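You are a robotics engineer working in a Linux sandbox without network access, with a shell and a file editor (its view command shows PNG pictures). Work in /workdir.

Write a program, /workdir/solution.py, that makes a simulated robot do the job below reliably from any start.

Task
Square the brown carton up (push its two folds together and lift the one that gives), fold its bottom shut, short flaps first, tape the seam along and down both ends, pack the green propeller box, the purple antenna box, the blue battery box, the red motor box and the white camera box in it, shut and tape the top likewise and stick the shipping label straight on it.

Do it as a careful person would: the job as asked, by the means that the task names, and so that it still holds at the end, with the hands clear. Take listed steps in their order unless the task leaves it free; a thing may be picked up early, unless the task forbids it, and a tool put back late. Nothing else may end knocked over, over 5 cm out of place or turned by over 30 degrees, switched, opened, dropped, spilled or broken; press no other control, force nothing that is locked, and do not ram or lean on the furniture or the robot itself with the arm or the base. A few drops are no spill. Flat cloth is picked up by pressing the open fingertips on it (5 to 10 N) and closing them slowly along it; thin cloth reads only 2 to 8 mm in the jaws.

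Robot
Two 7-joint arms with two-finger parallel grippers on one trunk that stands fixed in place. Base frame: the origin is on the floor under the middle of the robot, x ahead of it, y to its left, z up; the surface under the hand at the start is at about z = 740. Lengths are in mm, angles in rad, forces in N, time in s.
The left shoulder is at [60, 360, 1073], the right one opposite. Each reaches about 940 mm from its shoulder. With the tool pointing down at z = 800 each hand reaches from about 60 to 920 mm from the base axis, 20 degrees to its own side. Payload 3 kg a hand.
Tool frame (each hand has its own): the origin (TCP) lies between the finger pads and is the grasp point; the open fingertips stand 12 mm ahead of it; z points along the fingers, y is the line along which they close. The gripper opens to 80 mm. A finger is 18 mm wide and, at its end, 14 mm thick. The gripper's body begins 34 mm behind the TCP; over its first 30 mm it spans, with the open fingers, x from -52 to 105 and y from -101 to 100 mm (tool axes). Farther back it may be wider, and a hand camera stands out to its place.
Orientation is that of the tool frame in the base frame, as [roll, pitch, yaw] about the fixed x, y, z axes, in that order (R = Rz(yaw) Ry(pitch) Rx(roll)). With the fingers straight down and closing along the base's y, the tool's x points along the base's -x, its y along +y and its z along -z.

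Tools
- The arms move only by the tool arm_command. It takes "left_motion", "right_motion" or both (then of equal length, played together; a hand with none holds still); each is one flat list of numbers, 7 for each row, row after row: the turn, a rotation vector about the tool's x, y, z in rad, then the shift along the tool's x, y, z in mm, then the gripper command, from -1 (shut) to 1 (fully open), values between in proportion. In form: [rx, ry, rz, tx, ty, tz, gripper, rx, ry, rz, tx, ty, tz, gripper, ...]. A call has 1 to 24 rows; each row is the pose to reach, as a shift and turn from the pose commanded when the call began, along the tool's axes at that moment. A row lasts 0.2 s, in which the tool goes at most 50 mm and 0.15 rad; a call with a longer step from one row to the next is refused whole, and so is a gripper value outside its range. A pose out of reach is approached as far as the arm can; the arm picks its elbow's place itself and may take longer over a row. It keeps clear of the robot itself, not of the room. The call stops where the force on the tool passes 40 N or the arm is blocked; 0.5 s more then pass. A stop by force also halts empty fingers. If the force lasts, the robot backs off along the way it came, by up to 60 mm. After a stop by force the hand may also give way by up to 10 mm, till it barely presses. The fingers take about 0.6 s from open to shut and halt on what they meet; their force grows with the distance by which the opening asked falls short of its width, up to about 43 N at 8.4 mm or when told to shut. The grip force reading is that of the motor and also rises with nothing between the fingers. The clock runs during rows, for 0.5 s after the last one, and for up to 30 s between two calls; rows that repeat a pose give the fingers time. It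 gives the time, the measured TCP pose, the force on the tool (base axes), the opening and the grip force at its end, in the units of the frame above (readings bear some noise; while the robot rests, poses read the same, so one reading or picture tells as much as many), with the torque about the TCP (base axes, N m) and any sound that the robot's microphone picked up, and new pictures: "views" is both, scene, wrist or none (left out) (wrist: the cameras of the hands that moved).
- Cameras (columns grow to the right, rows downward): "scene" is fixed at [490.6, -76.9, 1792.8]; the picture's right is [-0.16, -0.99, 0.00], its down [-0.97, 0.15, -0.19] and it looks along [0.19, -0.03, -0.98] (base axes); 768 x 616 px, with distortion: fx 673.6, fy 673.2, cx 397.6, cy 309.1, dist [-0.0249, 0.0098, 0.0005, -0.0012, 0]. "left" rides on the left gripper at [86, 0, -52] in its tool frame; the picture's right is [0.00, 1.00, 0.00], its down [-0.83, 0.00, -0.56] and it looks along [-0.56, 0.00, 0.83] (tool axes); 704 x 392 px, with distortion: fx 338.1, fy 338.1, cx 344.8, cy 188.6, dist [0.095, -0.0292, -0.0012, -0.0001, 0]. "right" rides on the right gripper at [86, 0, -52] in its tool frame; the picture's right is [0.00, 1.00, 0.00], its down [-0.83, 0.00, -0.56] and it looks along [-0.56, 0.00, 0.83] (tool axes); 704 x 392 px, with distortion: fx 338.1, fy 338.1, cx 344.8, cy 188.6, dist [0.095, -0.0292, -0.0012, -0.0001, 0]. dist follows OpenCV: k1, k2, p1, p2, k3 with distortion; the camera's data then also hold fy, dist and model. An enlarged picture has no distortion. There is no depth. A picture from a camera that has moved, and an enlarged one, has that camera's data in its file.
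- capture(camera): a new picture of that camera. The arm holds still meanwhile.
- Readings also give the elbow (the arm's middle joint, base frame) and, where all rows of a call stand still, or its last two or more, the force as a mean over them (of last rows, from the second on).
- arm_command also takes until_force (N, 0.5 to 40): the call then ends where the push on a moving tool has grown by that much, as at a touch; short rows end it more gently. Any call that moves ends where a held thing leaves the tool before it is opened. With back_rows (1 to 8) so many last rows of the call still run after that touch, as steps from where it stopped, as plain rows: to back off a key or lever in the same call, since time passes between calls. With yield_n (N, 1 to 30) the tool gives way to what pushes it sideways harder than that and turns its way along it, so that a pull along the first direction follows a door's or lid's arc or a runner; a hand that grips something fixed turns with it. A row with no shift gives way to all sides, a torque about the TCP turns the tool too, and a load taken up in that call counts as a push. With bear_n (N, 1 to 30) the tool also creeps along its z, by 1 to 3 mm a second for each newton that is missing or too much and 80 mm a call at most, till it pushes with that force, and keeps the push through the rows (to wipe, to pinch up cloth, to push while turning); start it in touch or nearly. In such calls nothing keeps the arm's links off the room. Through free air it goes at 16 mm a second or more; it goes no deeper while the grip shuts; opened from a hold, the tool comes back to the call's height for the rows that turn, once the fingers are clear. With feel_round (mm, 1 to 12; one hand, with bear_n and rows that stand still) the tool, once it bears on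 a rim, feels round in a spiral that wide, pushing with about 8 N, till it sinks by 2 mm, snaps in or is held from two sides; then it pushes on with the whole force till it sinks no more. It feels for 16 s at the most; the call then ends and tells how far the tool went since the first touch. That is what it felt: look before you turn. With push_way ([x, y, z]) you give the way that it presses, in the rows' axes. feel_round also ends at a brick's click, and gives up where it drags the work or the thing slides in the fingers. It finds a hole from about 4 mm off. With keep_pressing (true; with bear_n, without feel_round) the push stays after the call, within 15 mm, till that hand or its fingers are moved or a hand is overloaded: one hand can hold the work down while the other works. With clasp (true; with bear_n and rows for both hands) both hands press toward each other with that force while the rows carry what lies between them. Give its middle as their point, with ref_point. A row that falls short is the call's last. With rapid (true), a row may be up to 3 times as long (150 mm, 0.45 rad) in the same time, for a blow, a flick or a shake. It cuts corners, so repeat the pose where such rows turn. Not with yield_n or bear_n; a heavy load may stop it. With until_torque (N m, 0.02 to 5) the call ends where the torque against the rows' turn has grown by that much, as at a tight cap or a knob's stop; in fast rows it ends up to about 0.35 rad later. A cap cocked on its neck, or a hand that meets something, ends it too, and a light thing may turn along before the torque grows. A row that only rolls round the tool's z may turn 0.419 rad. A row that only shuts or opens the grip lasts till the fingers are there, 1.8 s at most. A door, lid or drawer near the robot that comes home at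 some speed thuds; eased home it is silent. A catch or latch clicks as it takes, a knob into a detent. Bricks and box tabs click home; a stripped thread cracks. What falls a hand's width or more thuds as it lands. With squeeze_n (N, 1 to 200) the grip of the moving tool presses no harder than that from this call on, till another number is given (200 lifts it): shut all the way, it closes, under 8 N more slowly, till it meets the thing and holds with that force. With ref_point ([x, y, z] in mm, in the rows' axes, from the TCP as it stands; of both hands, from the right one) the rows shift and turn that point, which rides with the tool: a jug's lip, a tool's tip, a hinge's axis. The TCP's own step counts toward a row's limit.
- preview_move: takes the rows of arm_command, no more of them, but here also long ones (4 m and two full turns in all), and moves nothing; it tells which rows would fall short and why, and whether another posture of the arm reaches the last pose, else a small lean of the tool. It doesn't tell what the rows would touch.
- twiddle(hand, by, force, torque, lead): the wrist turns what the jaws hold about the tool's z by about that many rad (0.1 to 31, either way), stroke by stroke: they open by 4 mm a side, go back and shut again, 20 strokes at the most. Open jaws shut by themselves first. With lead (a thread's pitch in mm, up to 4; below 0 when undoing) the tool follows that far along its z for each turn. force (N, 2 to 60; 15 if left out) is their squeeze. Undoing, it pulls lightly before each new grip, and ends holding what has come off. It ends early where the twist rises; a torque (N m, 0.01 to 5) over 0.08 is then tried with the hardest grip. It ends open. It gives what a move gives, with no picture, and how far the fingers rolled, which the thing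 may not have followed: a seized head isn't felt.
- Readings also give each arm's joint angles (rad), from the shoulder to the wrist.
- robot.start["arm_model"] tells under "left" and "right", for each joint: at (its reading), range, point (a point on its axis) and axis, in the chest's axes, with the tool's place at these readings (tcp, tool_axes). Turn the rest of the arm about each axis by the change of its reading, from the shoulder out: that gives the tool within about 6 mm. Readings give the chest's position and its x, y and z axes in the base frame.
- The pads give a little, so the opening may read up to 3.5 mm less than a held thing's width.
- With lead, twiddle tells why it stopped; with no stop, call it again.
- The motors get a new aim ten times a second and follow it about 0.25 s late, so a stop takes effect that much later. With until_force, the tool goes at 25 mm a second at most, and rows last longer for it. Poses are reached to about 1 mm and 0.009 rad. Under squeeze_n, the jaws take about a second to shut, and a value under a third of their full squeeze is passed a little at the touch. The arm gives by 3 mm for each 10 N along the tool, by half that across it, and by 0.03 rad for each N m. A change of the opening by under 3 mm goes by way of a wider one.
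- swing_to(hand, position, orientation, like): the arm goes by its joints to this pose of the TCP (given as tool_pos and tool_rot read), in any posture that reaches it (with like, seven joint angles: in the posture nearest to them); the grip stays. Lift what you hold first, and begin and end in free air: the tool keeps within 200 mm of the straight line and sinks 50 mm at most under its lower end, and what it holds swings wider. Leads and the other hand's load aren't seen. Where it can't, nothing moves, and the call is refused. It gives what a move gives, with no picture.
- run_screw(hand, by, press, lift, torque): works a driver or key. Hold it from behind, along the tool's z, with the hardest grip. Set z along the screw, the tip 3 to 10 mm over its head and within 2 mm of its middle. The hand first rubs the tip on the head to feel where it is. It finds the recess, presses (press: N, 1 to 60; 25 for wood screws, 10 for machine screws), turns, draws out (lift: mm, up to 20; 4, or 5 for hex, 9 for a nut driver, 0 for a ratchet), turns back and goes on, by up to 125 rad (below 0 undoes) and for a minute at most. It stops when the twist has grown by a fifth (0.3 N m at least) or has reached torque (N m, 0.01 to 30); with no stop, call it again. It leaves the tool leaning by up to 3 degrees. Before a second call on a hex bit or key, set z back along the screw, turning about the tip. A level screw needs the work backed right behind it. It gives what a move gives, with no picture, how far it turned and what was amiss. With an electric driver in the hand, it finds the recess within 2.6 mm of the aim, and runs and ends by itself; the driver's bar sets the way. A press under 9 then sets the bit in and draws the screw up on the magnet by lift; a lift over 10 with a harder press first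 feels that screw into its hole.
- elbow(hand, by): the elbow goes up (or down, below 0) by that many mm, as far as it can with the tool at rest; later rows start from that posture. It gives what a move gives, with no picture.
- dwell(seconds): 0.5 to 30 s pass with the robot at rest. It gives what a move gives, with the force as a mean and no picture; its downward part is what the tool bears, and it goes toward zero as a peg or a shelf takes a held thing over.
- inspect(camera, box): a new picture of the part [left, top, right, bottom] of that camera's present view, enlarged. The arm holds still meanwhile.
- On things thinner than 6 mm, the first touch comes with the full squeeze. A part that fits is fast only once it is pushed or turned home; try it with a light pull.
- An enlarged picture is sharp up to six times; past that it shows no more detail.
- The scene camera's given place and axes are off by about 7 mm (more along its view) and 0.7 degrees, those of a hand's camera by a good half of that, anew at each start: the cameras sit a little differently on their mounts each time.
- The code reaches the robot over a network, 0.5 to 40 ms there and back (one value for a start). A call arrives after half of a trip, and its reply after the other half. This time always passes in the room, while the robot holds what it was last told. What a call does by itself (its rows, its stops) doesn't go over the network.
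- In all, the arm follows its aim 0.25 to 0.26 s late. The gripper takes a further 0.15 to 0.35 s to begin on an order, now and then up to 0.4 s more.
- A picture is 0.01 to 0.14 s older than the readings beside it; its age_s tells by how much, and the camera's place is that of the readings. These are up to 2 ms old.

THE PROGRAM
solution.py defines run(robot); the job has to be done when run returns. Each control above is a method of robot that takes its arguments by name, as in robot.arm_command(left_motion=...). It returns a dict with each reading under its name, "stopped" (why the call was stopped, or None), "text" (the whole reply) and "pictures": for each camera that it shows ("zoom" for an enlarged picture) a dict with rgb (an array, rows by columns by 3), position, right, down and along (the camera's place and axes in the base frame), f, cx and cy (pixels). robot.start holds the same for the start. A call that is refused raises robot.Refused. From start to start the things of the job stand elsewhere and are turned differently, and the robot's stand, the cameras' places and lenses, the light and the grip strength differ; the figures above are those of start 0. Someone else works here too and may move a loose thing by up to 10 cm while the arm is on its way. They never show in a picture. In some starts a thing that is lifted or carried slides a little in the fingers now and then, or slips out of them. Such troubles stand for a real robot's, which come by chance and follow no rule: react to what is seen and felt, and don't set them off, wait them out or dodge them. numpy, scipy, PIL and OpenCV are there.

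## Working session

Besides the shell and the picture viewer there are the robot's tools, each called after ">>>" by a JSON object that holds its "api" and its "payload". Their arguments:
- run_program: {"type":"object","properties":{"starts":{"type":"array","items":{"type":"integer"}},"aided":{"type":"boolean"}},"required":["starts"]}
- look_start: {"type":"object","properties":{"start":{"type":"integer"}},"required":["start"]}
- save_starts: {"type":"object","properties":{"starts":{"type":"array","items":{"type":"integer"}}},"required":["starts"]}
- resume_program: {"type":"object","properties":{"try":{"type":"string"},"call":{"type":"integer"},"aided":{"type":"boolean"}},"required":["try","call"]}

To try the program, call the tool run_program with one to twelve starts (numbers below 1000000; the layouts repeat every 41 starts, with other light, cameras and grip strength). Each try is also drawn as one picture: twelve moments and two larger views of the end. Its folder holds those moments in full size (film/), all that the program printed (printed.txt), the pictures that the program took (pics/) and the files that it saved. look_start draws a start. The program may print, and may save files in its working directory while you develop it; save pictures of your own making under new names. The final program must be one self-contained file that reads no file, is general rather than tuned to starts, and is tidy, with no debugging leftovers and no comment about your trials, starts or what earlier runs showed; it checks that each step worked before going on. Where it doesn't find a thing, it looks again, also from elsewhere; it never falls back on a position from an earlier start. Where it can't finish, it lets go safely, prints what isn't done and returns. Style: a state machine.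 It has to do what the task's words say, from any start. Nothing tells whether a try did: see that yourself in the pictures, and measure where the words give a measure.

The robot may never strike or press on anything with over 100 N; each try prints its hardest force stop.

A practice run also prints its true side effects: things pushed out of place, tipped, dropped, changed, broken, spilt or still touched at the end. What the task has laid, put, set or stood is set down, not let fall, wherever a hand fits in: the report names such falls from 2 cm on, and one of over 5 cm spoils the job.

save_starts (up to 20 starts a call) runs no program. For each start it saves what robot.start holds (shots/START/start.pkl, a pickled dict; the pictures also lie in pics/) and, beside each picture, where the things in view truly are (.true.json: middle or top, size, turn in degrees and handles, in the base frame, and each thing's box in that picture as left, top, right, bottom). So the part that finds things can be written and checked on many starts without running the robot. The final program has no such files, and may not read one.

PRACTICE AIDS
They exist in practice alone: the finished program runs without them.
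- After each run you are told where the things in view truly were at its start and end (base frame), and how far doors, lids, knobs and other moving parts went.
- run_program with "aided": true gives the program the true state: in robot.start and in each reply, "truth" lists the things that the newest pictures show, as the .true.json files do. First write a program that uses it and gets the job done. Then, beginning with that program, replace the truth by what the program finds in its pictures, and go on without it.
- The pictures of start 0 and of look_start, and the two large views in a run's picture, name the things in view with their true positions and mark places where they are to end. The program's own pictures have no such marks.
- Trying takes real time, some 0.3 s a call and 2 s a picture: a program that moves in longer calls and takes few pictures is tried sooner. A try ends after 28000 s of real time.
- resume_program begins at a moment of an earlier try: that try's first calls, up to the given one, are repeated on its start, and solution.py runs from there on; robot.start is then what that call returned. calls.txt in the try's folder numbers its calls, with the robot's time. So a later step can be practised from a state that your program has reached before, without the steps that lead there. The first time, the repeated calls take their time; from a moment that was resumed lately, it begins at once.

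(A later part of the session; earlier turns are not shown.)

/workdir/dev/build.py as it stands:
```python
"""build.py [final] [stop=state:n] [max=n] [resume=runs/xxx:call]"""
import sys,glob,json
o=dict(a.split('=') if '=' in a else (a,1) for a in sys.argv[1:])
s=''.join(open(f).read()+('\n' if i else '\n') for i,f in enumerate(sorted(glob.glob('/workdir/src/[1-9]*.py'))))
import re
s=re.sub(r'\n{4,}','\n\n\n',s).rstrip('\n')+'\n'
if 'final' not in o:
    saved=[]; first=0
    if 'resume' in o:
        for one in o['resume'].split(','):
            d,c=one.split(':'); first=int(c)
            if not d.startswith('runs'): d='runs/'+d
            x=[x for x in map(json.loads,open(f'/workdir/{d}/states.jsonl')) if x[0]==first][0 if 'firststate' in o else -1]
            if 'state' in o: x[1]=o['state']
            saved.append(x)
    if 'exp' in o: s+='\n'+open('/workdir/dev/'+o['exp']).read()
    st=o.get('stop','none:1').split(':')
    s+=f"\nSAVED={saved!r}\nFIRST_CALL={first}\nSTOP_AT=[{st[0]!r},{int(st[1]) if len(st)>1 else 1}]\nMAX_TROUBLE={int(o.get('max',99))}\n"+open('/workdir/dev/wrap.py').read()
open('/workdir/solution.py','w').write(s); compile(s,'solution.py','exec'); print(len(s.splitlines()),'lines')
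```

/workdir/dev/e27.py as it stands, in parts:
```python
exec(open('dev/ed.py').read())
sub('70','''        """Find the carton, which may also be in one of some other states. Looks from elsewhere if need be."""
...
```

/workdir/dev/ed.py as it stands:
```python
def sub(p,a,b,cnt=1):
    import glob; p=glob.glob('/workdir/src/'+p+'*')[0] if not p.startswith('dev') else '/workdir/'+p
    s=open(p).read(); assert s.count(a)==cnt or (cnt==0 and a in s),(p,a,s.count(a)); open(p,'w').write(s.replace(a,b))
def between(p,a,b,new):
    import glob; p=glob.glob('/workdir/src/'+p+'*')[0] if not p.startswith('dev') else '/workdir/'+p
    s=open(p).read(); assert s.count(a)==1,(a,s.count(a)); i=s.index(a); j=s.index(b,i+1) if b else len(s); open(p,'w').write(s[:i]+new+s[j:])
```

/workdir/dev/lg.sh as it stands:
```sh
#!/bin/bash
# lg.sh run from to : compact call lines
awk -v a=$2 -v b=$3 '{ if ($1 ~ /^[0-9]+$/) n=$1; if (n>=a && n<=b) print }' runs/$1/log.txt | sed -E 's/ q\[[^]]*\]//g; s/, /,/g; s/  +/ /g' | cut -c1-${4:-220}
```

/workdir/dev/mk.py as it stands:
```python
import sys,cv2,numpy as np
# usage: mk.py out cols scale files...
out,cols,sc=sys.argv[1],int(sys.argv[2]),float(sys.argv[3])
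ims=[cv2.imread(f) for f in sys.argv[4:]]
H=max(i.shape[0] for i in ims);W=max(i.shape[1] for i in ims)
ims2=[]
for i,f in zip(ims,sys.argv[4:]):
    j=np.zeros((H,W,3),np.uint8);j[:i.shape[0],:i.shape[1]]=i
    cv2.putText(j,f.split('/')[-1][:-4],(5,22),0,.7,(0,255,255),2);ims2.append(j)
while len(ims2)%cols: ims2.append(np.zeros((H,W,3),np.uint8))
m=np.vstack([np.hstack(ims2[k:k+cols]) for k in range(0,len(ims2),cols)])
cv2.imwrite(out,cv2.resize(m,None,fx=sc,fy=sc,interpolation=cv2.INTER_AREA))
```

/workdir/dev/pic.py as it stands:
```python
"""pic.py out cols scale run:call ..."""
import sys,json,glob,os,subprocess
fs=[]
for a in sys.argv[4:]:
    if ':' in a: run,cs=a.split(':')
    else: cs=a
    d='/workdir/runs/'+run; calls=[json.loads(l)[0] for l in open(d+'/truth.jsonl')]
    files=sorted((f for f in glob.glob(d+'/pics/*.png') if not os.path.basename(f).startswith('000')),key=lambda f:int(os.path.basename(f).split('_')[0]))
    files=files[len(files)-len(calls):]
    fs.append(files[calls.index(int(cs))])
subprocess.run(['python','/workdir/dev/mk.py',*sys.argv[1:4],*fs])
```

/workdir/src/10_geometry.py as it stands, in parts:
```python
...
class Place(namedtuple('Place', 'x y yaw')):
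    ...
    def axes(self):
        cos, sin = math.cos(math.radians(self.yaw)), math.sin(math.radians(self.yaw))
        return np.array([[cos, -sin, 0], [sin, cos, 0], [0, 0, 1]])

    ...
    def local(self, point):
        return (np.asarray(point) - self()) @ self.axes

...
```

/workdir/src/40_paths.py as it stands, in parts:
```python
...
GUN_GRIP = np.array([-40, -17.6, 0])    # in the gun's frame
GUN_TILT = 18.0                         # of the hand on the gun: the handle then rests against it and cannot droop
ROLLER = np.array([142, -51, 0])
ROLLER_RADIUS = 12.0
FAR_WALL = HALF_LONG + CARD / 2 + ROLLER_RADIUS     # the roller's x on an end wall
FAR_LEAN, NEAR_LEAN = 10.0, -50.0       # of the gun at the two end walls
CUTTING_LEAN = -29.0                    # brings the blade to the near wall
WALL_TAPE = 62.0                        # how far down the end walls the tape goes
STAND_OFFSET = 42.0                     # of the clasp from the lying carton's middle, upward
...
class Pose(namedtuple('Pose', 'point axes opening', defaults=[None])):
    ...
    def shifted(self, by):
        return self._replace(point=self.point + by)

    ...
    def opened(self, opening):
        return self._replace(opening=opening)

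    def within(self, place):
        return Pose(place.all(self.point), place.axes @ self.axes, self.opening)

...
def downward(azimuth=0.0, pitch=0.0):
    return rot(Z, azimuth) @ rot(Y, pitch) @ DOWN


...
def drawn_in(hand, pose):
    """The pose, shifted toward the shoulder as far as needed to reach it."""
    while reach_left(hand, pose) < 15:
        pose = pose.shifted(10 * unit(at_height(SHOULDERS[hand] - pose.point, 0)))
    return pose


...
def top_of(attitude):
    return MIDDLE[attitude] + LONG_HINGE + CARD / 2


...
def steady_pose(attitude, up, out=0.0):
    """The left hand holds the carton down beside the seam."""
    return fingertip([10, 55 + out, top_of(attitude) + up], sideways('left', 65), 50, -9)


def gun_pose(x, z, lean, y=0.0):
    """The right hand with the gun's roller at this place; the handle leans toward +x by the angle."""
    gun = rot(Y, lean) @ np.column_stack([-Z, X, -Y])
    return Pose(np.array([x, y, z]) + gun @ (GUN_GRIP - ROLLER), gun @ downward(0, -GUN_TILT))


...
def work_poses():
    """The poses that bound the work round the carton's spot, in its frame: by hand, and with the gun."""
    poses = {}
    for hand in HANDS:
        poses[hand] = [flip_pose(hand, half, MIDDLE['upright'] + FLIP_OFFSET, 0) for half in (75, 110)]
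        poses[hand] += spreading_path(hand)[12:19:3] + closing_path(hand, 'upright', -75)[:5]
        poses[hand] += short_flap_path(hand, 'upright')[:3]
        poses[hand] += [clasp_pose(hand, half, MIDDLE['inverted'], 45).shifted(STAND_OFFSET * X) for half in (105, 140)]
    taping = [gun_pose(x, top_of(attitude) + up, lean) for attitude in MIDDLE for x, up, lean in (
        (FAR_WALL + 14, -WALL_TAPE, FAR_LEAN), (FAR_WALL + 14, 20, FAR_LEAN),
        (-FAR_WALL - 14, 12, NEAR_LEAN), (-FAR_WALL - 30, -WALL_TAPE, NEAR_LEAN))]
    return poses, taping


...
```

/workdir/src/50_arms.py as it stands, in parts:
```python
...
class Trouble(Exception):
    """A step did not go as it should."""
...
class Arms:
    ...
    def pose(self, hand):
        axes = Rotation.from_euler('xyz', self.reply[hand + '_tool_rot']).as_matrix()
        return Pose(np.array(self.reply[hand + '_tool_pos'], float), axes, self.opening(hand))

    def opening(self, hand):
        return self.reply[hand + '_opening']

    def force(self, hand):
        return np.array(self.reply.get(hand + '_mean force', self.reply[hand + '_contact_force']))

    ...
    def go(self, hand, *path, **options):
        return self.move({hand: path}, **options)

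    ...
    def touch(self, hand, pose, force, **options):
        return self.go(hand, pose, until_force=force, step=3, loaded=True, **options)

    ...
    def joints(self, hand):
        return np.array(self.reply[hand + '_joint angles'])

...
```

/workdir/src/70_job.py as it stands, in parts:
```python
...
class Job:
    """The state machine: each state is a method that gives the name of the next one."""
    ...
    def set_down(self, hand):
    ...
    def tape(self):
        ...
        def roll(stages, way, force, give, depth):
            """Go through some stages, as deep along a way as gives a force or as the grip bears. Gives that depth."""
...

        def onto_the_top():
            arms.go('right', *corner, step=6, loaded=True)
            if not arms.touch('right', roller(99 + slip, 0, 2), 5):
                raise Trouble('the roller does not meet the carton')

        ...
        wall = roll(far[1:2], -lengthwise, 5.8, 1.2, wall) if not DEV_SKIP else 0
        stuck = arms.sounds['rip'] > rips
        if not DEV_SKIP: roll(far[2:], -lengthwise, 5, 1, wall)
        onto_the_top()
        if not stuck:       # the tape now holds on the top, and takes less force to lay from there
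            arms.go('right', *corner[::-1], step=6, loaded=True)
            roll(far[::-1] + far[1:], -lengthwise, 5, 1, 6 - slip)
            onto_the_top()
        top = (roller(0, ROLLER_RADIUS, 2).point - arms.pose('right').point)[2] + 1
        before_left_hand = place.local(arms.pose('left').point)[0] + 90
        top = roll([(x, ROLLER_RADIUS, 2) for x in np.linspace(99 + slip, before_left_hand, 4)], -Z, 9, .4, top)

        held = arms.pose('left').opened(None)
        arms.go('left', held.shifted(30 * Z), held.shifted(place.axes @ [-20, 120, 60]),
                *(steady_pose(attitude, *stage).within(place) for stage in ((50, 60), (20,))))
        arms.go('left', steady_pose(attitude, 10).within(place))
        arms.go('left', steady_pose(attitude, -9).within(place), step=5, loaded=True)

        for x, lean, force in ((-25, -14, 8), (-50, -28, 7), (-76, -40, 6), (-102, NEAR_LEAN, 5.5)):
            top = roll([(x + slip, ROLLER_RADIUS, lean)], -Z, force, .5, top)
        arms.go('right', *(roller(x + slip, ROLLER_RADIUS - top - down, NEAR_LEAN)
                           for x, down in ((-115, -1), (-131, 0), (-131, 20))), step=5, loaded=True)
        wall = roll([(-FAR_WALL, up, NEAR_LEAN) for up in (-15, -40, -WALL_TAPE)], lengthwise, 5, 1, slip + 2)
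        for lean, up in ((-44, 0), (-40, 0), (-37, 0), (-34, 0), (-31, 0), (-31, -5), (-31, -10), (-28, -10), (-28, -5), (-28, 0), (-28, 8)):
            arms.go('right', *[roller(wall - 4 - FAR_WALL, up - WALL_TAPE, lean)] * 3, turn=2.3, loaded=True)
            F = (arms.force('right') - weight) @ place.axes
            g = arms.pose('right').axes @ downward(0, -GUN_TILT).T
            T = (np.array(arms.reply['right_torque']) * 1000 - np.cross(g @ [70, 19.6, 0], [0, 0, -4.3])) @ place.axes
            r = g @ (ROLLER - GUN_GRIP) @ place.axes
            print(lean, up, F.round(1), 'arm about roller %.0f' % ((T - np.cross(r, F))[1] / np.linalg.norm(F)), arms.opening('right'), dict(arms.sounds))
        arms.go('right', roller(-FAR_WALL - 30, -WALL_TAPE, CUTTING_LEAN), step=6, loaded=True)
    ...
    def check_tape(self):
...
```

```bash
cd /workdir; python dev/tp.py 062_start32 | cut -c1-2600; bash dev/lg.sh 062_start32 266 275 330
```

```text
-- inverted [ 554.6 -178.3]
(141,-58|9)F0,1 (130,-62|10)F0,1 (121,-62|10)F3,0 (98,26|3)F0,-0 (101,14|2)F1,4 RIP (120,-0|9)F3,1 (122,-12|8)F2,1 (120,-12|8)F3,0 (119,-12|8)F4,0 (116,-12|9)F3,-0 (116,-11|8)F4,1 (113,-12|9)F4,-1 RIP (115,-39|8)F4,1 (111,-65|9)F4,1 (113,-38|8)F3,0 (111,-12|9)F3,0 (112,-13|8)F4,0 (100,23|2)F1,-1 (102,18|1)F1,3 RIP (102,18|2)F1,5 (101,18|2)F2,7 (68,17|2)F1,9 RIP (38,17|2)F1,7 RIP (9,16|2)F1,12 RIP [L] [L] [L] (-23,15|-14)F1,4 RIP, RIP (-21,15|-14)F-0,6 (-48,14|-28)F1,6 RIP (-72,13|-41)F0,6 RIP, RIP (-97,14|-51)F-1,3 RIP (-96,13|-51)F-0,6 (-128,-9|-50)F0,1 (-118,-15|-50)F-2,0o23 (-117,-43|-50)F-2,-1o23 RIP (-115,-42|-49)F-2,1o23 (-113,-42|-50)F-4,2o24 (-112,-62|-50)F-3,-0o24 (-111,-63|-49)F-5,0o24 (-111,-63|-49)F-6,1o24 (-117,-63|-43)F-9,6o24 (-119,-62|-39)F-14,10o24 (-117,-59|-37)F-15,12o25 (-118,-59|-34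)F-17,16o25 (-118,-60|-31)F-19,21o26 (-119,-64|-31)F-19,21o26 (-118,-68|-31)F-18,21o26 (-119,-68|-27)F-19,24o26 (-116,-66|-27)F-9,10o27 (-113,-63|-28)F-2,3o27 (-110,-54|-29)F-2,0o24 (-152,-63|-29)F-0,-1o23 (-58,60|-1)F0,1 SNAP [L]
-- inverted [ 556.1 -172.8]
(138,-55|9)F-1,2
266 t503 take_gun:1906>reach_for:1602>travel:1524>travel:1246 | (l F[-0.0,1.0,15.0]) | R [753.2,-580.8,896.9] F[-0.9,-1.1,-0.6] o59.9
267 t503 capture take_gun:1906>reach_for:1603>find:1592>look:740>capture:733 right
 sure [785.5,-548.7,12.4] e0.70 c0.79 s0.81
 sure [785.5,-548.7,12.4] e0.70 c0.79 s0.81
 sure [785.5,-548.7,12.4] e0.70 c0.79 s0.81
 sure [785.5,-548.7,12.4] e0.70 c0.79 s0.81
 rec gun True [785.5,-548.7,12.4] err [-0.5,1.3,0.4] cpu 0.3 true ([786.0,-550.0,769.0],12.0,0)
268 t505 take_gun:1909>pick_up:1615 | (l F[-1.0,1.0,14.0]) | R [736.4,-575.2,800.7] F[-0.4,0.1,-0.5] o59.9
269 t506 take_gun:1909>pick_up:1616 | (l F[-2.0,0.0,15.0]) | R [741.4,-576.9,793.5] F[-0.1,-0.4,-0.5] o59.9
270 t507 take_gun:1909>pick_up:1617 | (l F[-2.0,1.0,17.0]) | R [751.6,-574.3,770.2] F[-0.7,0.1,2.2] o59.9
271 t509 take_gun:1909>pick_up:1619>grip:1203 | (l F[-1.0,0.0,14.0]) | R [751.2,-574.2,769.9] F[1.9,-0.4,1.8] o22.2
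272 t513 take_gun:1910 | (l F[-2.0,0.0,16.0]) | R [502.4,-581.6,1111.9] F[-0.4,0.2,-4.8] o22.2
STATE tape call 272 t 513
273 t519 tape:1945 | R [738.7,-91.8,1037.6] F[-1.7,1.4,-2.7] o22.2 TEXT the right upper arm leant on something,up to 24 N STOP stopped in row 22 (left hand): the force on the tool passed its limit at 48 N (the readings are from after the
TROUBLE tape Trouble('stopped in row 22 (left hand): the force on the tool passed its limit at 48 N (the readings are from after the stop) (forearm on the other arm); the commanded pose is now the measured one')
Traceback (most recent call last):
 File "solution.py",line 2228,in wrapped
 try: return old(j)
 ~~~^^^
 File "solution.py",line 1945,in tape
 arms.go('right',drawn_in('right',roller(50,60,0,-150)),roller(FAR_WALL + 20,35,0),
 ~~~~~~~^^^^^^^^^^^^^^^^^^^^^^^^^^^^^^^^^^^^^^^^^^^^^^^^^^^^^^^^^^^^^^^^^^^^^^^^^^^^^^^^^^^
 File "solution.py",line 1187,in go
 return self.move({hand: path},**options)
 ~~~~~~~~~^^^^^^^^^^^^^^^^^^^^^^^^^
 File "solution.py",line 1183,in move
 raise Trouble(stopped)
<run_path>.Trouble: stopped in row 22 (left hand): the force on the tool passed its limit at 48 N (the readings are from after the stop) (forearm on the other arm); the commanded pose is now the measured one
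```

View /workdir/runs/062_start32/film.png

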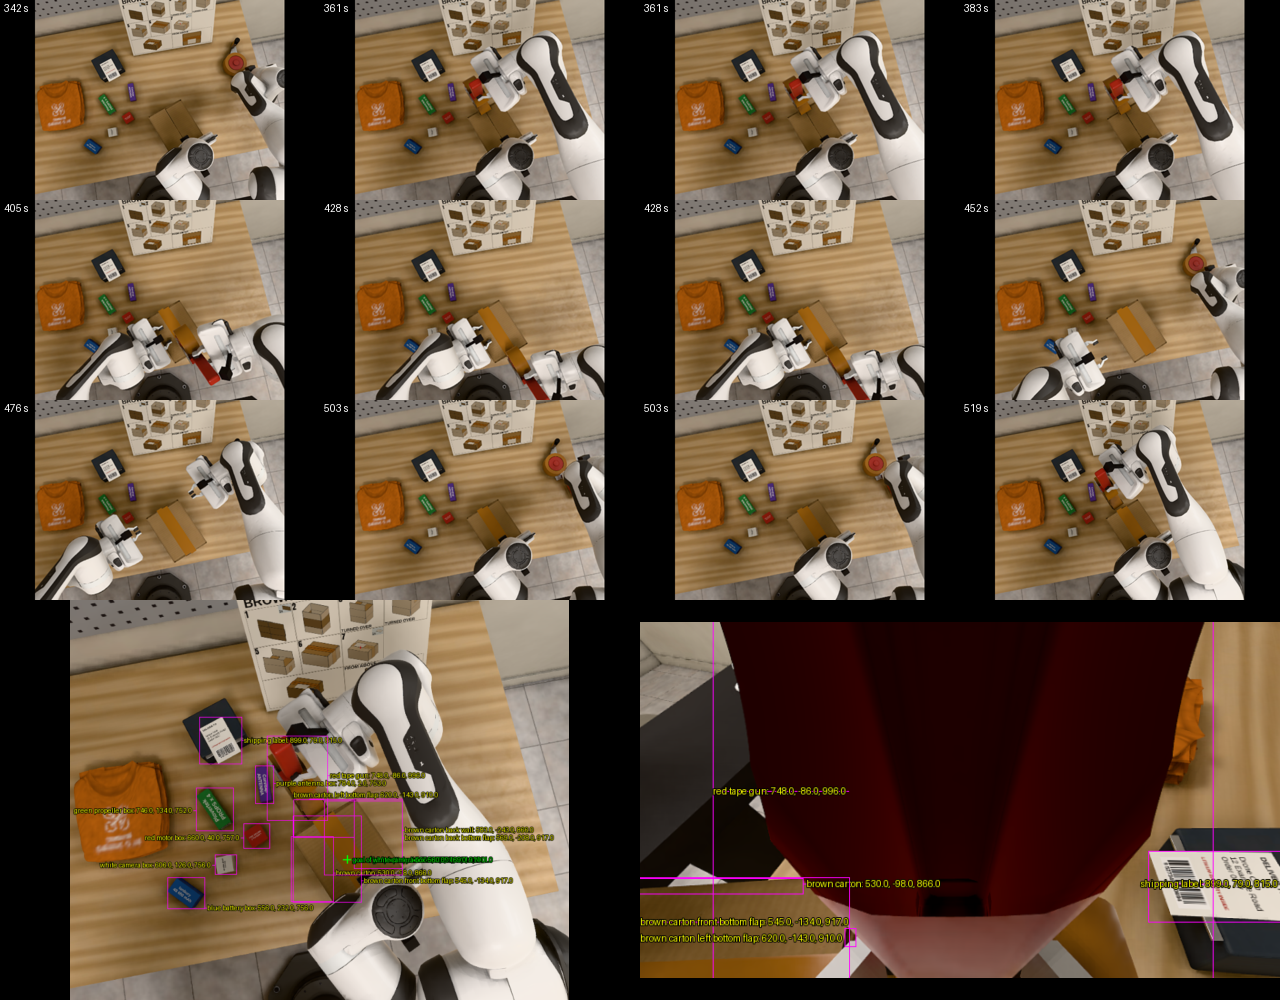

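```bash
cd /workdir; grep -n "tape_cover\|capture check_tape" runs/062_start32/log.txt | cut -c1-80; c=$(grep "capture check_tape" runs/062_start32/log.txt | head -2 | awk '{printf "%s ",$1}'); python dev/pic.py /tmp/a.png 2 1 062_start32:$c
```

```text
67:244 t463 capture check_tape:1998>pictures_from:1528>look:740>capture:733 left
68:245 t463 capture check_tape:1998>pictures_from:1528>look:740>capture:733 righ
71:   tape_cover 1.00
72:   tape_cover 0.27
73:   tape_cover 1.00
74:   tape_cover 0.91
```

View /tmp/a.png

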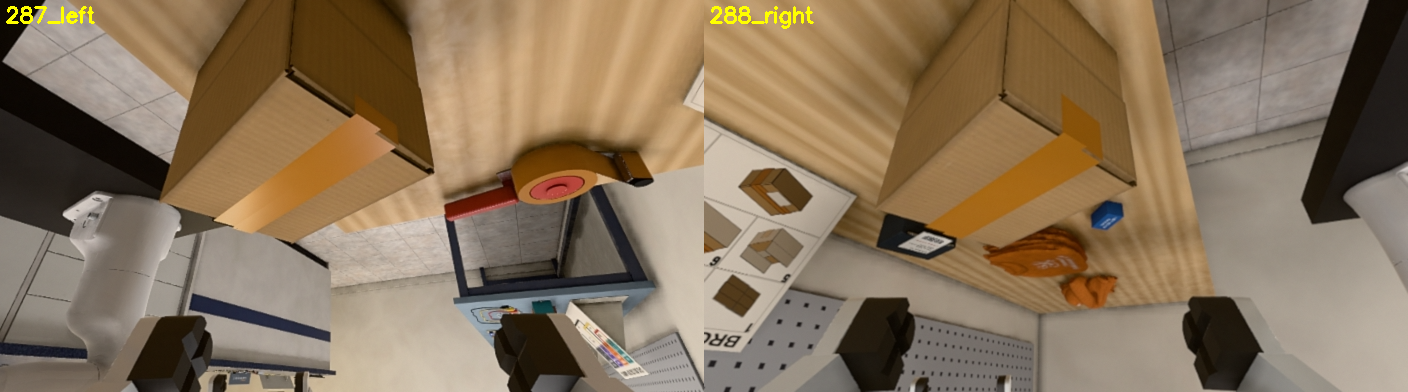

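```bash
cd /workdir; cat > dev/x1.py <<'EOF'
def exp(self):
    arms, (attitude, place, _, _) = self.arms, self.carton
    L = place.axes[:, 0]
    def roller(x, up, lean, y=0.0): return gun_pose(x, top_of(attitude) + up, lean, y).within(place)
    def step(x, up, lean, n=6, **k):
        n0 = arms.sounds['rip']
        arms.go('right', *[roller(x, up, lean)] * n, step=8, turn=3.5, loaded=True)
        p = arms.pose('right'); g = p.axes @ downward(0, -GUN_TILT).T
        r = place.local(p.point + g @ (ROLLER - GUN_GRIP)) - top_of(attitude) * Z
        F = (arms.force('right') - weight) @ place.axes
        print('(%.0f,%.0f|%.0f)F%.1f,%.1f o%.1f%s%s' % (r[0], r[2], lean, F[0], F[2], arms.opening('right'), ' RIP' * (arms.sounds['rip'] - n0), ' OOR' * ('out of reach' in arms.reply['text'])), end='; ')
        return arms.sounds['rip'] > n0, F
    arms.go('right', drawn_in('right', roller(50, 60, 0, -150)), roller(FAR_WALL + 20, 35, 0), roller(FAR_WALL + 20, -10, 5), roller(FAR_WALL + 16, -52, FAR_LEAN))
    arms.go('right', *[roller(FAR_WALL + 10, -52, 10)] * 8)
    weight = arms.force('right')
    for d in range(2, 19, 2):
        if step(FAR_WALL - d, -52, 10)[0]: break
    while step(FAR_WALL - d, -52, 10)[1][0] > 2.4: d -= 1.5
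    print()
    for up in range(-46, -3, 6): step(FAR_WALL - d, up, 10)
    print()
    arms.go('right', roller(FAR_WALL + 2, 0, 10), roller(FAR_WALL + 4, 12, 7), roller(112, 24, 2), roller(101, 24, 2), step=6, loaded=True)
    for x, up in ((101, 14), (101, 11), (90, 11), (80, 11), (70, 11), (60, 11), (50, 11), (40, 11), (30, 11), (20, 11), (10, 11)): step(x, up, 2, 3)
    print()
    held = arms.pose('left').opened(None)
    arms.go('left', held.shifted(30 * Z), held.shifted(place.axes @ [-20, 120, 60]), *(steady_pose(attitude, *stage).within(place) for stage in ((50, 60), (20,))))
    arms.go('left', steady_pose(attitude, 10).within(place))
    arms.go('left', steady_pose(attitude, -9).within(place), step=5, loaded=True)
    for x, up, lean in ((-25, 9, -14), (-50, 8, -28), (-76, 7, -40), (-100, 6, -50), (-115, 9, -50), (-131, 8, -55), (-133, -10, -62), (-133, -10, -70)): step(x, up, lean, 3)
    print()
    for d in np.arange(-4, 16, 1.5):
        if step(-FAR_WALL + d, -10, -70)[0]: break
    print()
    for up in range(-16, -66, -6): step(-FAR_WALL + d, up, -70)
    print(np.round(arms.joints('right'), 2))
    for lean in (-60, -50, -44, -38, -32): step(-FAR_WALL + d - 4, -64, lean, 3); print(arms.sounds['snap'], end=' ')
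    arms.go('right', roller(-FAR_WALL - 30, -WALL_TAPE, CUTTING_LEAN), step=6, loaded=True)
    arms.go('right', roller(-FAR_WALL - 40, 40, -20), roller(-60, 60, 0, -220))
    arms.go('left', *(steady_pose(attitude, *stage).within(place) for stage in ((20,), (100, 100))), loaded=True)
    self.set_down('right')
    self.check_tape()
    raise _Stop
Job.exp = exp
EOF
python dev/build.py resume=057_start32:178 state=exp exp=x1.py max=0
```

```text
2292 lines
```

>>> {"api": "resume_program", "payload": {"try": "runs/057_start32", "call": 178, "aided": false}}

```text
start 32: the program ran to its end; ended at 489 s after 78 calls; force stops 0; side effects: none; picture: runs/063_start32/film.png
truly, at the start (base frame, mm): brown carton middle [674.0, -224.0, 742.0], turned -90.0 degrees; green propeller box middle [746.0, 134.0, 752.0], turned -65.0 degrees; brown carton inside top [630.0, -224.0, 818.0], turned -90.0 degrees; purple antenna box middle [889.0, -97.0, 753.0], turned 127.0 degrees; blue battery box middle [791.0, -4.0, 756.0], turned 56.0 degrees; red motor box middle [660.0, 40.0, 757.0], turned 112.0 degrees; white camera box middle [799.0, -88.0, 756.0], turned -174.0 degrees; shipping label middle [899.0, 79.0, 815.0], turned -71.0 degrees; brown carton back bottom flap middle [587.0, -374.0, 751.0], turned to 0.0 degrees (shut 90.0, open 0.0); brown carton front bottom flap middle [586.0, -224.0, 742.0], turned to 0.0 degrees (shut 90.0, open 0.0); brown carton left bottom flap middle [589.0, -194.0, 748.0], turned to 0.0 degrees (shut 90.0, open 0.0); folded orange t-shirt middle [785.0, 353.0, 792.0], turned -90.0 degrees; folded orange t-shirt middle [785.0, 348.0, 771.0], turned -89.0 degrees; brown carton back wall middle [675.0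, -374.0, 751.0], turned to 178.0 degrees (shut 90.0, open 0.0); brown carton left wall middle [674.0, -194.0, 748.0], turned to 2.0 degrees (shut 90.0, open 0.0); folded orange t-shirt middle [785.0, 354.0, 750.0], turned -91.0 degrees
truly, at the end (base frame, mm): brown carton middle [532.0, -102.0, 866.0], turned -159.0 degrees; brown carton inside top [560.0, -173.0, 911.0], turned -159.0 degrees; purple antenna box middle [784.0, 2.0, 753.0], turned 90.0 degrees; blue battery box middle [556.0, 232.0, 756.0], turned 135.0 degrees; red motor box middle [660.0, 40.0, 757.0], turned 112.0 degrees; shipping label middle [899.0, 79.0, 815.0], turned -71.0 degrees; brown carton left bottom flap middle [620.0, -148.0, 910.0], turned to 94.3 degrees (shut 90.0, open 0.0); brown carton right bottom flap middle [493.0, -201.0, 911.0], turned to 92.6 degrees (shut 90.0, open 0.0); brown carton front bottom flap middle [546.0, -137.0, 917.0], turned to 90.4 degrees (shut 90.0, open 0.0); brown carton back bottom flap middle [567.0, -212.0, 917.0], turned to 90.0 degrees (shut 90.0, open 0.0); brown carton right wall middle [457.0, -213.0, 866.0], turned to 87.5 degrees (shut 90.0, open 0.0); brown carton left wall middle [656.0, -136.0, 866.0], turned to 87.5 degrees (shut 90.0, open 0.0); brown carton back wall middle [581.0, -247.0, 866.0], turned to 92.5 degrees (shut 90.0, open 0.0); brown carton right top flap middle [457.0, -213.0, 782.0], turned to -0.0 degrees (shut 90.0, open 0.0); brown carton left top flap middle [656.0, -136.0, 782.0], turned to 0.0 degrees (shut 90.0, open 0.0); brown carton back top flap middle [581.0, -246.0, 778.0], turned to 1.8 degrees (shut 90.0, open 0.0)
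truly, parts that move: brown carton back bottom flap turns from 90 (shut) to 0 (open) degrees: 0 at the start, 0 to 90.4 on the way, 90 at the end; brown carton front bottom flap turns from 90 (shut) to 0 (open) degrees: 0 at the start, 0 to 90.4 on the way, 90.4 at the end; brown carton left bottom flap turns from 90 (shut) to 0 (open) degrees: 0 at the start, 0 to 94.3 on the way, 94.3 at the end; brown carton back wall turns from 90 (shut) to 0 (open) degrees: 178 at the start, 92.5 to 178 on the way, 92.5 at the end; brown carton left wall turns from 90 (shut) to 0 (open) degrees: 2 at the start, 2 to 87.5 on the way, 87.5 at the end; brown carton right bottom flap turns from 90 (shut) to 0 (open) degrees: 92.7 at the start, 92.6 to 92.7 on the way, 92.6 at the end; brown carton right wall turns from 90 (shut) to 0 (open) degrees: 87.4 at the start, 87.4 to 87.5 on the way, 87.5 at the end; brown carton right top flap turns from 90 (shut) to 0 (open) degrees: -0 at the start, -0 to -0 on the way, -0 at the end
(122,-52|10)F2.8,-0.1 o22.0; (120,-52|10)F3.7,0.2 o21.8; (118,-52|10)F3.9,0.1 o22.2; (116,-52|10)F4.3,0.3 o22.4; (114,-52|10)F3.9,0.0 o22.7; (112,-52|10)F4.2,0.3 o22.9; (110,-51|10)F4.0,0.2 o23.4; (109,-51|10)F4.3,0.3 o23.5; (106,-51|10)F4.1,0.2 o23.5; (106,-51|10)F4.0,-0.2 o23.5; (106,-51|10)F3.1,-0.0 o23.5; (107,-51|10)F1.8,-0.0 o23.5; 
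(107,-45|10)F2.1,0.3 o23.5; (108,-40|10)F1.8,0.4 o23.4; (108,-34|10)F1.9,0.1 o23.4; (108,-29|10)F2.3,0.4 o23.4; (108,-23|10)F2.3,0.3 o23.4; (108,-16|10)F2.3,0.0 o23.4; (108,-10|10)F2.3,0.1 o23.4; (108,-4|10)F2.3,0.4 o23.4; 
(100,16|2)F0.4,3.5 o22.2 RIP; (100,15|2)F0.8,7.9 o22.2; (89,15|2)F1.0,10.3 o22.2 RIP; (80,15|2)F1.4,9.7 o22.2; (70,15|2)F1.3,10.2 o22.2 RIP; (60,15|2)F0.9,6.9 o22.2; (50,15|2)F0.6,7.5 o22.2 RIP; (40,15|2)F1.3,9.6 o22.2; (29,15|2)F1.3,9.3 o22.2 RIP; (20,15|2)F1.3,9.8 o22.2 RIP; (9,15|2)F1.0,7.9 o22.2; 
(-20,15|-14)F1.1,13.7 o22.2 RIP RIP; (-48,13|-28)F0.7,7.6 o22.3 RIP; (-75,11|-40)F0.5,5.4 o22.3 RIP; (-99,10|-50)F-0.1,5.9 o22.3 RIP; (-117,9|-50)F-0.2,0.5 o22.0; (-131,10|-55)F0.1,0.4 o22.0; (-134,-8|-62)F0.4,-0.0 o22.0; (-133,-7|-70)F0.1,0.2 o22.0; 
(-126,-9|-70)F0.5,0.1 o22.0; (-125,-7|-70)F0.3,0.2 o22.0; (-124,-9|-70)F-2.3,0.4 o22.0; (-122,-9|-70)F-4.6,1.3 o22.2 RIP; 
(-121,-11|-70)F-8.0,5.3 o22.2; (-121,-20|-70)F-0.5,-0.0 o22.2; (-121,-26|-70)F0.3,-0.2 o22.2; (-122,-32|-70)F0.3,-0.0 o22.2; (-122,-37|-70)F0.2,0.3 o22.2; (-121,-43|-70)F0.1,0.1 o22.2; (-121,-49|-70)F-1.0,-0.0 o22.2; (-121,-55|-70)F-0.1,-0.0 o22.2; (-121,-61|-70)F0.3,0.0 o22.2; [-0.03 -0.13 -0.46  2.93  1.    1.59 -0.92]
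(-125,-61|-60)F0.0,0.2 o22.2; 0 (-124,-61|-50)F0.2,0.0 o22.2; 0 (-122,-61|-44)F0.5,0.2 o22.2; 0 (-123,-61|-38)F0.1,0.4 o22.2; 0 (-128,-61|-32)F-7.5,5.5 o22.8; 0 The tape on the bottom may have a gap.
end t 489 calls 256
```

```bash
cd /workdir; head -3 runs/059_start32/printed.txt; for r in 054_start13 054_start36; do grep "capture check_tape" runs/$r/log.txt | head -2 | awk '{printf "%s ",$1}'; done; a=$(grep "capture check_tape" runs/054_start13/log.txt | head -4 | awk '{printf "%s ",$1}'); python dev/pic.py /tmp/a.png 2 1 054_start13:$a
```

```text
-25 10 8 [117   3 -60] [5.7 0.1 0.5] -0.7 24.4 []
-25 10 8 [112   1 -39] [ 1.3 -0.5  0.3] -0.28 23.4 []
exp: the right hand fell 27 mm short
165 166 186 187 
```

View /tmp/a.png

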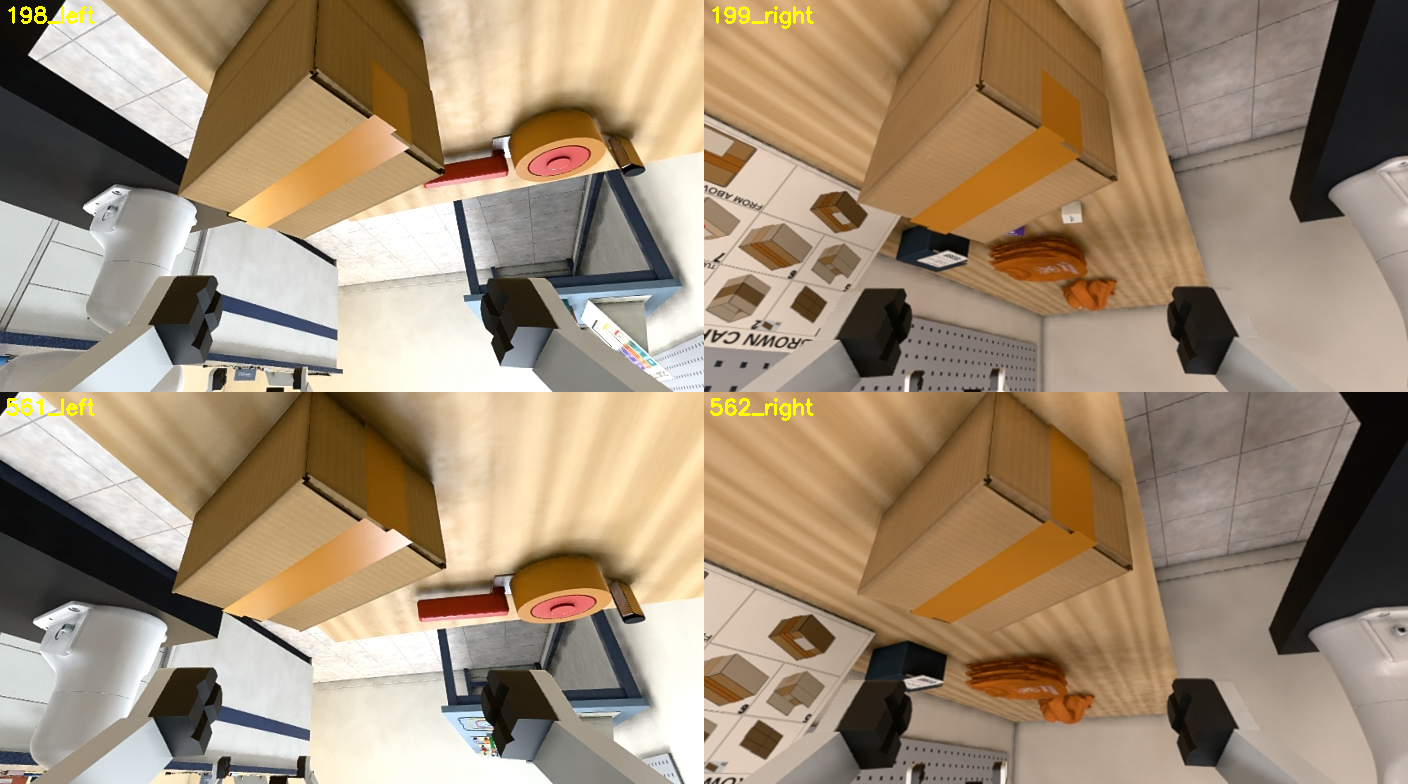

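```bash
cd /workdir; cat dev/sp.py; cat > /tmp/e.py <<'EOF'
exec(open('dev/ed.py').read())
between('70', "        def onto_the_top():", "        top = (roller(0, ROLLER_RADIUS, 2)", '''        arms.go('right', drawn_in('right', roller(70, 70, 0, -150)), roller(FAR_WALL + 20, 35, -10),
                roller(FAR_WALL + 20, -10, FAR_LEAN), roller(FAR_WALL + 16, -WALL_TAPE, FAR_LEAN))
        arms.go('right', *[roller(FAR_WALL + 10, -WALL_TAPE, FAR_LEAN)] * 4)
        weight = arms.force('right')
        slip = 3 - roll([(FAR_WALL, -WALL_TAPE, FAR_LEAN)], -lengthwise, 3.3, 1, 1)
        roll([(FAR_WALL, up, FAR_LEAN) for up in (-WALL_TAPE, -32, -12)], -lengthwise, 6, 1.2, 5.5 - slip)
        arms.go('right', *(roller(x + slip, up, lean) for x, up, lean in (
            (FAR_WALL - 3, 0, FAR_LEAN), (FAR_WALL, 12, -15), (112, 24, -7), (99, 24, 0))), step=6, loaded=True)
        if not arms.touch('right', roller(99 + slip, 0, 0), 5):
            raise Trouble('the roller does not meet the carton')
''')
between('70', "        wall = roll([(-FAR_WALL, up, NEAR_LEAN)", "        arms.go('right', roller(-FAR_WALL - 30, -WALL_TAPE, CUTTING", '''        wall = roll([(-FAR_WALL, up, NEAR_LEAN) for up in (-17, -35, -WALL_TAPE)], lengthwise, 5.6, .6, slip + 1)
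        arms.go('right', roller(wall - 4 - FAR_WALL, -WALL_TAPE, CUTTING_LEAN), turn=3, loaded=True, until_force=8)
''')
sub('70', "(-76, -40, 6), (-102, NEAR_LEAN, 5.5)", "(-76, -40, 6), (-102, -50, 6)")
sub('70', """roller(x + slip, ROLLER_RADIUS - top - down, NEAR_LEAN)
                           for x, down in ((-115, -1), (-131, 0), (-131, 20)))""", """roller(x + slip, ROLLER_RADIUS - top - down, lean)
                           for x, down, lean in ((-115, -1, -52), (-131, 0, -60), (-131, 25, NEAR_LEAN)))""")
sub('70', "roller(0, ROLLER_RADIUS, 2)", "roller(0, ROLLER_RADIUS, 0)")
sub('70', "(x, ROLLER_RADIUS, 2) for x", "(x, ROLLER_RADIUS, 0) for x")
sub('40', "FAR_LEAN, NEAR_LEAN = 10.0, -50.0       # of the gun at the two end walls", "FAR_LEAN, NEAR_LEAN = -20.0, -68.0      # of the gun at the end walls: even a weak grip then bears the roller's push")
sub('40', "WALL_TAPE = 62.0 ", "WALL_TAPE = 54.0 ")
sub('40', "(FAR_WALL + 14, -WALL_TAPE, FAR_LEAN), (FAR_WALL + 14, 20, FAR_LEAN),", "(FAR_WALL + 14, -WALL_TAPE, FAR_LEAN), (FAR_WALL + 14, 20, -10), (99, 24, 0),")
sub('40', "(-FAR_WALL - 14, 12, NEAR_LEAN), (-FAR_WALL - 30, -WALL_TAPE, NEAR_LEAN))", "(-FAR_WALL - 12, -12, NEAR_LEAN), (-FAR_WALL - 4, -WALL_TAPE, NEAR_LEAN))")
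EOF
python /tmp/e.py; python dev/build.py; export OMP_NUM_THREADS=1; time python dev/sp.py
```

```text
from lib import *
LL=pickle.load(open('/workdir/dev/lay.pkl','rb'))
for S in (map(int,sys.argv[1:]) if sys.argv[1:] else range(41)):
    L=LL[S]; T=Table(); T.edge=L['edge']
    for k in (*T.shapes,*BOXES): T.places[k]=Place(*L[k])
    sp=T.choose_spot(); s=T.spot
    lp=[p.within(s) for p in short_flap_path('left','upright')]; rp=[p.within(s) for p in short_flap_path('right','upright')]
    print(S,tuple(s),'spare %.0f'%sp,'L %.0f'%min(reach_left('left',p) for p in lp),'%.2f'%max(easy_posture('left',p)[1] for p in lp),'R %.0f'%max(reach_left('right',p) for p in rp+[rp[0].raised(HIGH-70)]),'%.2f'%max(easy_posture('right',p)[1] for p in rp),
      'tape %.0f..%.0f'%(min(reach_left('right',p.within(s)) for p in TAPING_POSES),max(reach_left('right',p.within(s)) for p in TAPING_POSES)),'%.2f'%max(easy_posture('right',p.within(s))[1] for p in TAPING_POSES))
2229 lines
0 (538, -110, 30) spare 12 L 85 0.04 R 460 0.03 tape 81..492 0.05
1 (526, -200, 30) spare 9 L 50 0.05 R 488 0.09 tape 101..444 0.05
2 (526, -140, 30) spare 17 L 81 0.04 R 479 0.02 tape 97..485 0.06
3 (538, -200, 25) spare -2 L 23 0.05 R 487 0.07 tape 103..476 0.06
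4 (550, -170, 25) spare 1 L 29 0.05 R 471 0.03 tape 90..488 0.06
5 (550, -65, 30) spare 3 L 94 0.04 R 432 0.04 tape 61..500 0.06
6 (526, -185, 30) spare 14 L 58 0.05 R 487 0.08 tape 101..455 0.06
7 (526, -140, 30) spare 20 L 81 0.04 R 479 0.02 tape 97..485 0.06
8 (526, -215, 25) spare 0 L 24 0.05 R 500 0.20 tape 114..473 0.05
9 (526, -155, 30) spare 18 L 74 0.03 R 483 0.04 tape 99..476 0.06
10 (538, -110, 30) spare 12 L 85 0.04 R 460 0.03 tape 81..492 0.05
11 (514, -200, 30) spare 3 L 60 0.05 R 500 0.21 tape 113..452 0.05
12 (526, -155, 30) spare 21 L 74 0.03 R 483 0.04 tape 99..476 0.06
13 (562, -140, 25) spare 4 L 33 0.05 R 453 0.03 tape 76..496 0.06
14 (526, -140, 30) spare 19 L 81 0.04 R 479 0.02 tape 97..485 0.06
15 (538, -185, 25) spare 1 L 31 0.04 R 485 0.06 tape 103..487 0.06
16 (538, -110, 30) spare 8 L 85 0.04 R 460 0.03 tape 81..492 0.05
17 (526, -185, 25) spare 9 L 41 0.04 R 497 0.18 tape 114..495 0.05
18 (514, -140, 30) spare 2 L 92 0.05 R 491 0.12 tape 109..495 0.06
19 (514, -140, 30) spare 1 L 92 0.05 R 491 0.12 tape 109..495 0.06
20 (550, -170, 25) spare 9 L 29 0.05 R 471 0.03 tape 90..488 0.06
21 (538, -200, 25) spare -1 L 23 0.05 R 487 0.07 tape 103..476 0.06
22 (538, -95, 30) spare 7 L 92 0.03 R 455 0.02 tape 79..500 0.06
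23 (538, -125, 30) spare 5 L 78 0.04 R 464 0.03 tape 84..485 0.06
24 (538, -185, 25) spare 1 L 31 0.04 R 485 0.06 tape 103..487 0.06
25 (550, -80, 30) spare -2 L 88 0.04 R 438 0.02 tape 64..495 0.06
26 (538, -170, 25) spare 6 L 39 0.05 R 483 0.05 tape 102..497 0.06
27 (538, -110, 30) spare 8 L 85 0.04 R 460 0.03 tape 81..492 0.05
28 (526, -185, 25) spare 10 L 41 0.04 R 497 0.18 tape 114..495 0.05
29 (526, -155, 30) spare 12 L 74 0.03 R 483 0.04 tape 99..476 0.06
30 (514, -140, 30) spare 8 L 92 0.05 R 491 0.12 tape 109..495 0.06
31 (526, -110, 30) spare 2 L 96 0.04 R 471 0.04 tape 93..503 0.06
32 (550, -170, 25) spare 9 L 29 0.05 R 471 0.03 tape 90..488 0.06
33 (526, -215, 25) spare -1 L 24 0.05 R 500 0.20 tape 114..473 0.05
34 (526, -185, 30) spare 11 L 58 0.05 R 487 0.08 tape 101..455 0.06
35 (490, -140, 30) spare -6 L 112 0.04 R 514 0.34 tape 132..513 0.09
36 (514, -230, 30) spare 3 L 42 0.05 R 500 0.22 tape 113..429 0.06
37 (538, -185, 25) spare 1 L 31 0.04 R 485 0.06 tape 103..487 0.06
38 (538, -185, 25) spare 1 L 31 0.04 R 485 0.06 tape 103..487 0.06
39 (562, -155, 25) spare 4 L 26 0.05 R 456 0.04 tape 78..488 0.05
40 (538, -125, 30) spare 0 L 78 0.04 R 464 0.03 tape 84..485 0.06
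real	0m58.149s
user	0m57.877s
sys	0m0.101s
```

```bash
cd /workdir; python dev/build.py resume=057_start32:178 stop=flip:1 max=0
```

```text
2229 lines
```

>>> {"api": "resume_program", "payload": {"try": "runs/057_start32", "call": 178, "aided": false}}

```text
start 32: the program ran to its end; ended at 576 s after 116 calls; force stops 0; side effects: none; picture: runs/064_start32/film.png
truly, at the start (base frame, mm): brown carton middle [674.0, -224.0, 742.0], turned -90.0 degrees; green propeller box middle [746.0, 134.0, 752.0], turned -65.0 degrees; brown carton inside top [630.0, -224.0, 818.0], turned -90.0 degrees; purple antenna box middle [889.0, -97.0, 753.0], turned 127.0 degrees; blue battery box middle [791.0, -4.0, 756.0], turned 56.0 degrees; red motor box middle [660.0, 40.0, 757.0], turned 112.0 degrees; white camera box middle [799.0, -88.0, 756.0], turned -174.0 degrees; shipping label middle [899.0, 79.0, 815.0], turned -71.0 degrees; brown carton back bottom flap middle [587.0, -374.0, 751.0], turned to 0.0 degrees (shut 90.0, open 0.0); brown carton front bottom flap middle [586.0, -224.0, 742.0], turned to 0.0 degrees (shut 90.0, open 0.0); brown carton left bottom flap middle [589.0, -194.0, 748.0], turned to 0.0 degrees (shut 90.0, open 0.0); folded orange t-shirt middle [785.0, 353.0, 792.0], turned -90.0 degrees; folded orange t-shirt middle [785.0, 348.0, 771.0], turned -89.0 degrees; brown carton back wall middle [675.0, -374.0, 751.0], turned to 178.0 degrees (shut 90.0, open 0.0); brown carton left wall middle [674.0, -194.0, 748.0], turned to 2.0 degrees (shut 90.0, open 0.0); folded orange t-shirt middle [785.0, 354.0, 750.0], turned -91.0 degrees
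truly, at the end (base frame, mm): brown carton middle [533.0, -100.0, 866.0], turned -159.0 degrees; brown carton inside top [561.0, -172.0, 911.0], turned -159.0 degrees; purple antenna box middle [784.0, 2.0, 753.0], turned 90.0 degrees; blue battery box middle [556.0, 232.0, 756.0], turned 135.0 degrees; red motor box middle [660.0, 40.0, 757.0], turned 112.0 degrees; shipping label middle [899.0, 79.0, 815.0], turned -71.0 degrees; brown carton left bottom flap middle [621.0, -147.0, 910.0], turned to 94.2 degrees (shut 90.0, open 0.0); brown carton right bottom flap middle [494.0, -199.0, 912.0], turned to 92.5 degrees (shut 90.0, open 0.0); brown carton front bottom flap middle [547.0, -136.0, 917.0], turned to 90.4 degrees (shut 90.0, open 0.0); brown carton left wall middle [657.0, -135.0, 866.0], turned to 87.4 degrees (shut 90.0, open 0.0); brown carton back bottom flap middle [568.0, -210.0, 917.0], turned to 90.2 degrees (shut 90.0, open 0.0); brown carton right wall middle [458.0, -211.0, 866.0], turned to 87.4 degrees (shut 90.0, open 0.0); brown carton back wall middle [582.0, -246.0, 866.0], turned to 92.6 degrees (shut 90.0, open 0.0); brown carton left top flap middle [657.0, -135.0, 782.0], turned to 0.0 degrees (shut 90.0, open 0.0); brown carton right top flap middle [458.0, -210.0, 782.0], turned to -0.0 degrees (shut 90.0, open 0.0); brown carton front top flap middle [533.0, -100.0, 778.0], turned to 0.5 degrees (shut 90.0, open 0.0)
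truly, parts that move: brown carton back bottom flap turns from 90 (shut) to 0 (open) degrees: 0 at the start, 0 to 90.4 on the way, 90.2 at the end; brown carton front bottom flap turns from 90 (shut) to 0 (open) degrees: 0 at the start, 0 to 90.4 on the way, 90.4 at the end; brown carton left bottom flap turns from 90 (shut) to 0 (open) degrees: 0 at the start, 0 to 94.3 on the way, 94.2 at the end; brown carton back wall turns from 90 (shut) to 0 (open) degrees: 178 at the start, 92.6 to 178 on the way, 92.6 at the end; brown carton left wall turns from 90 (shut) to 0 (open) degrees: 2 at the start, 2 to 87.4 on the way, 87.4 at the end; brown carton right bottom flap turns from 90 (shut) to 0 (open) degrees: 92.7 at the start, 92.5 to 92.7 on the way, 92.5 at the end; brown carton right wall turns from 90 (shut) to 0 (open) degrees: 87.4 at the start, 87.4 to 87.4 on the way, 87.4 at the end; brown carton right top flap turns from 90 (shut) to 0 (open) degrees: -0 at the start, -0 to -0 on the way, -0 at the end
The tape on the bottom may have a gap.
end t 576 calls 294
```

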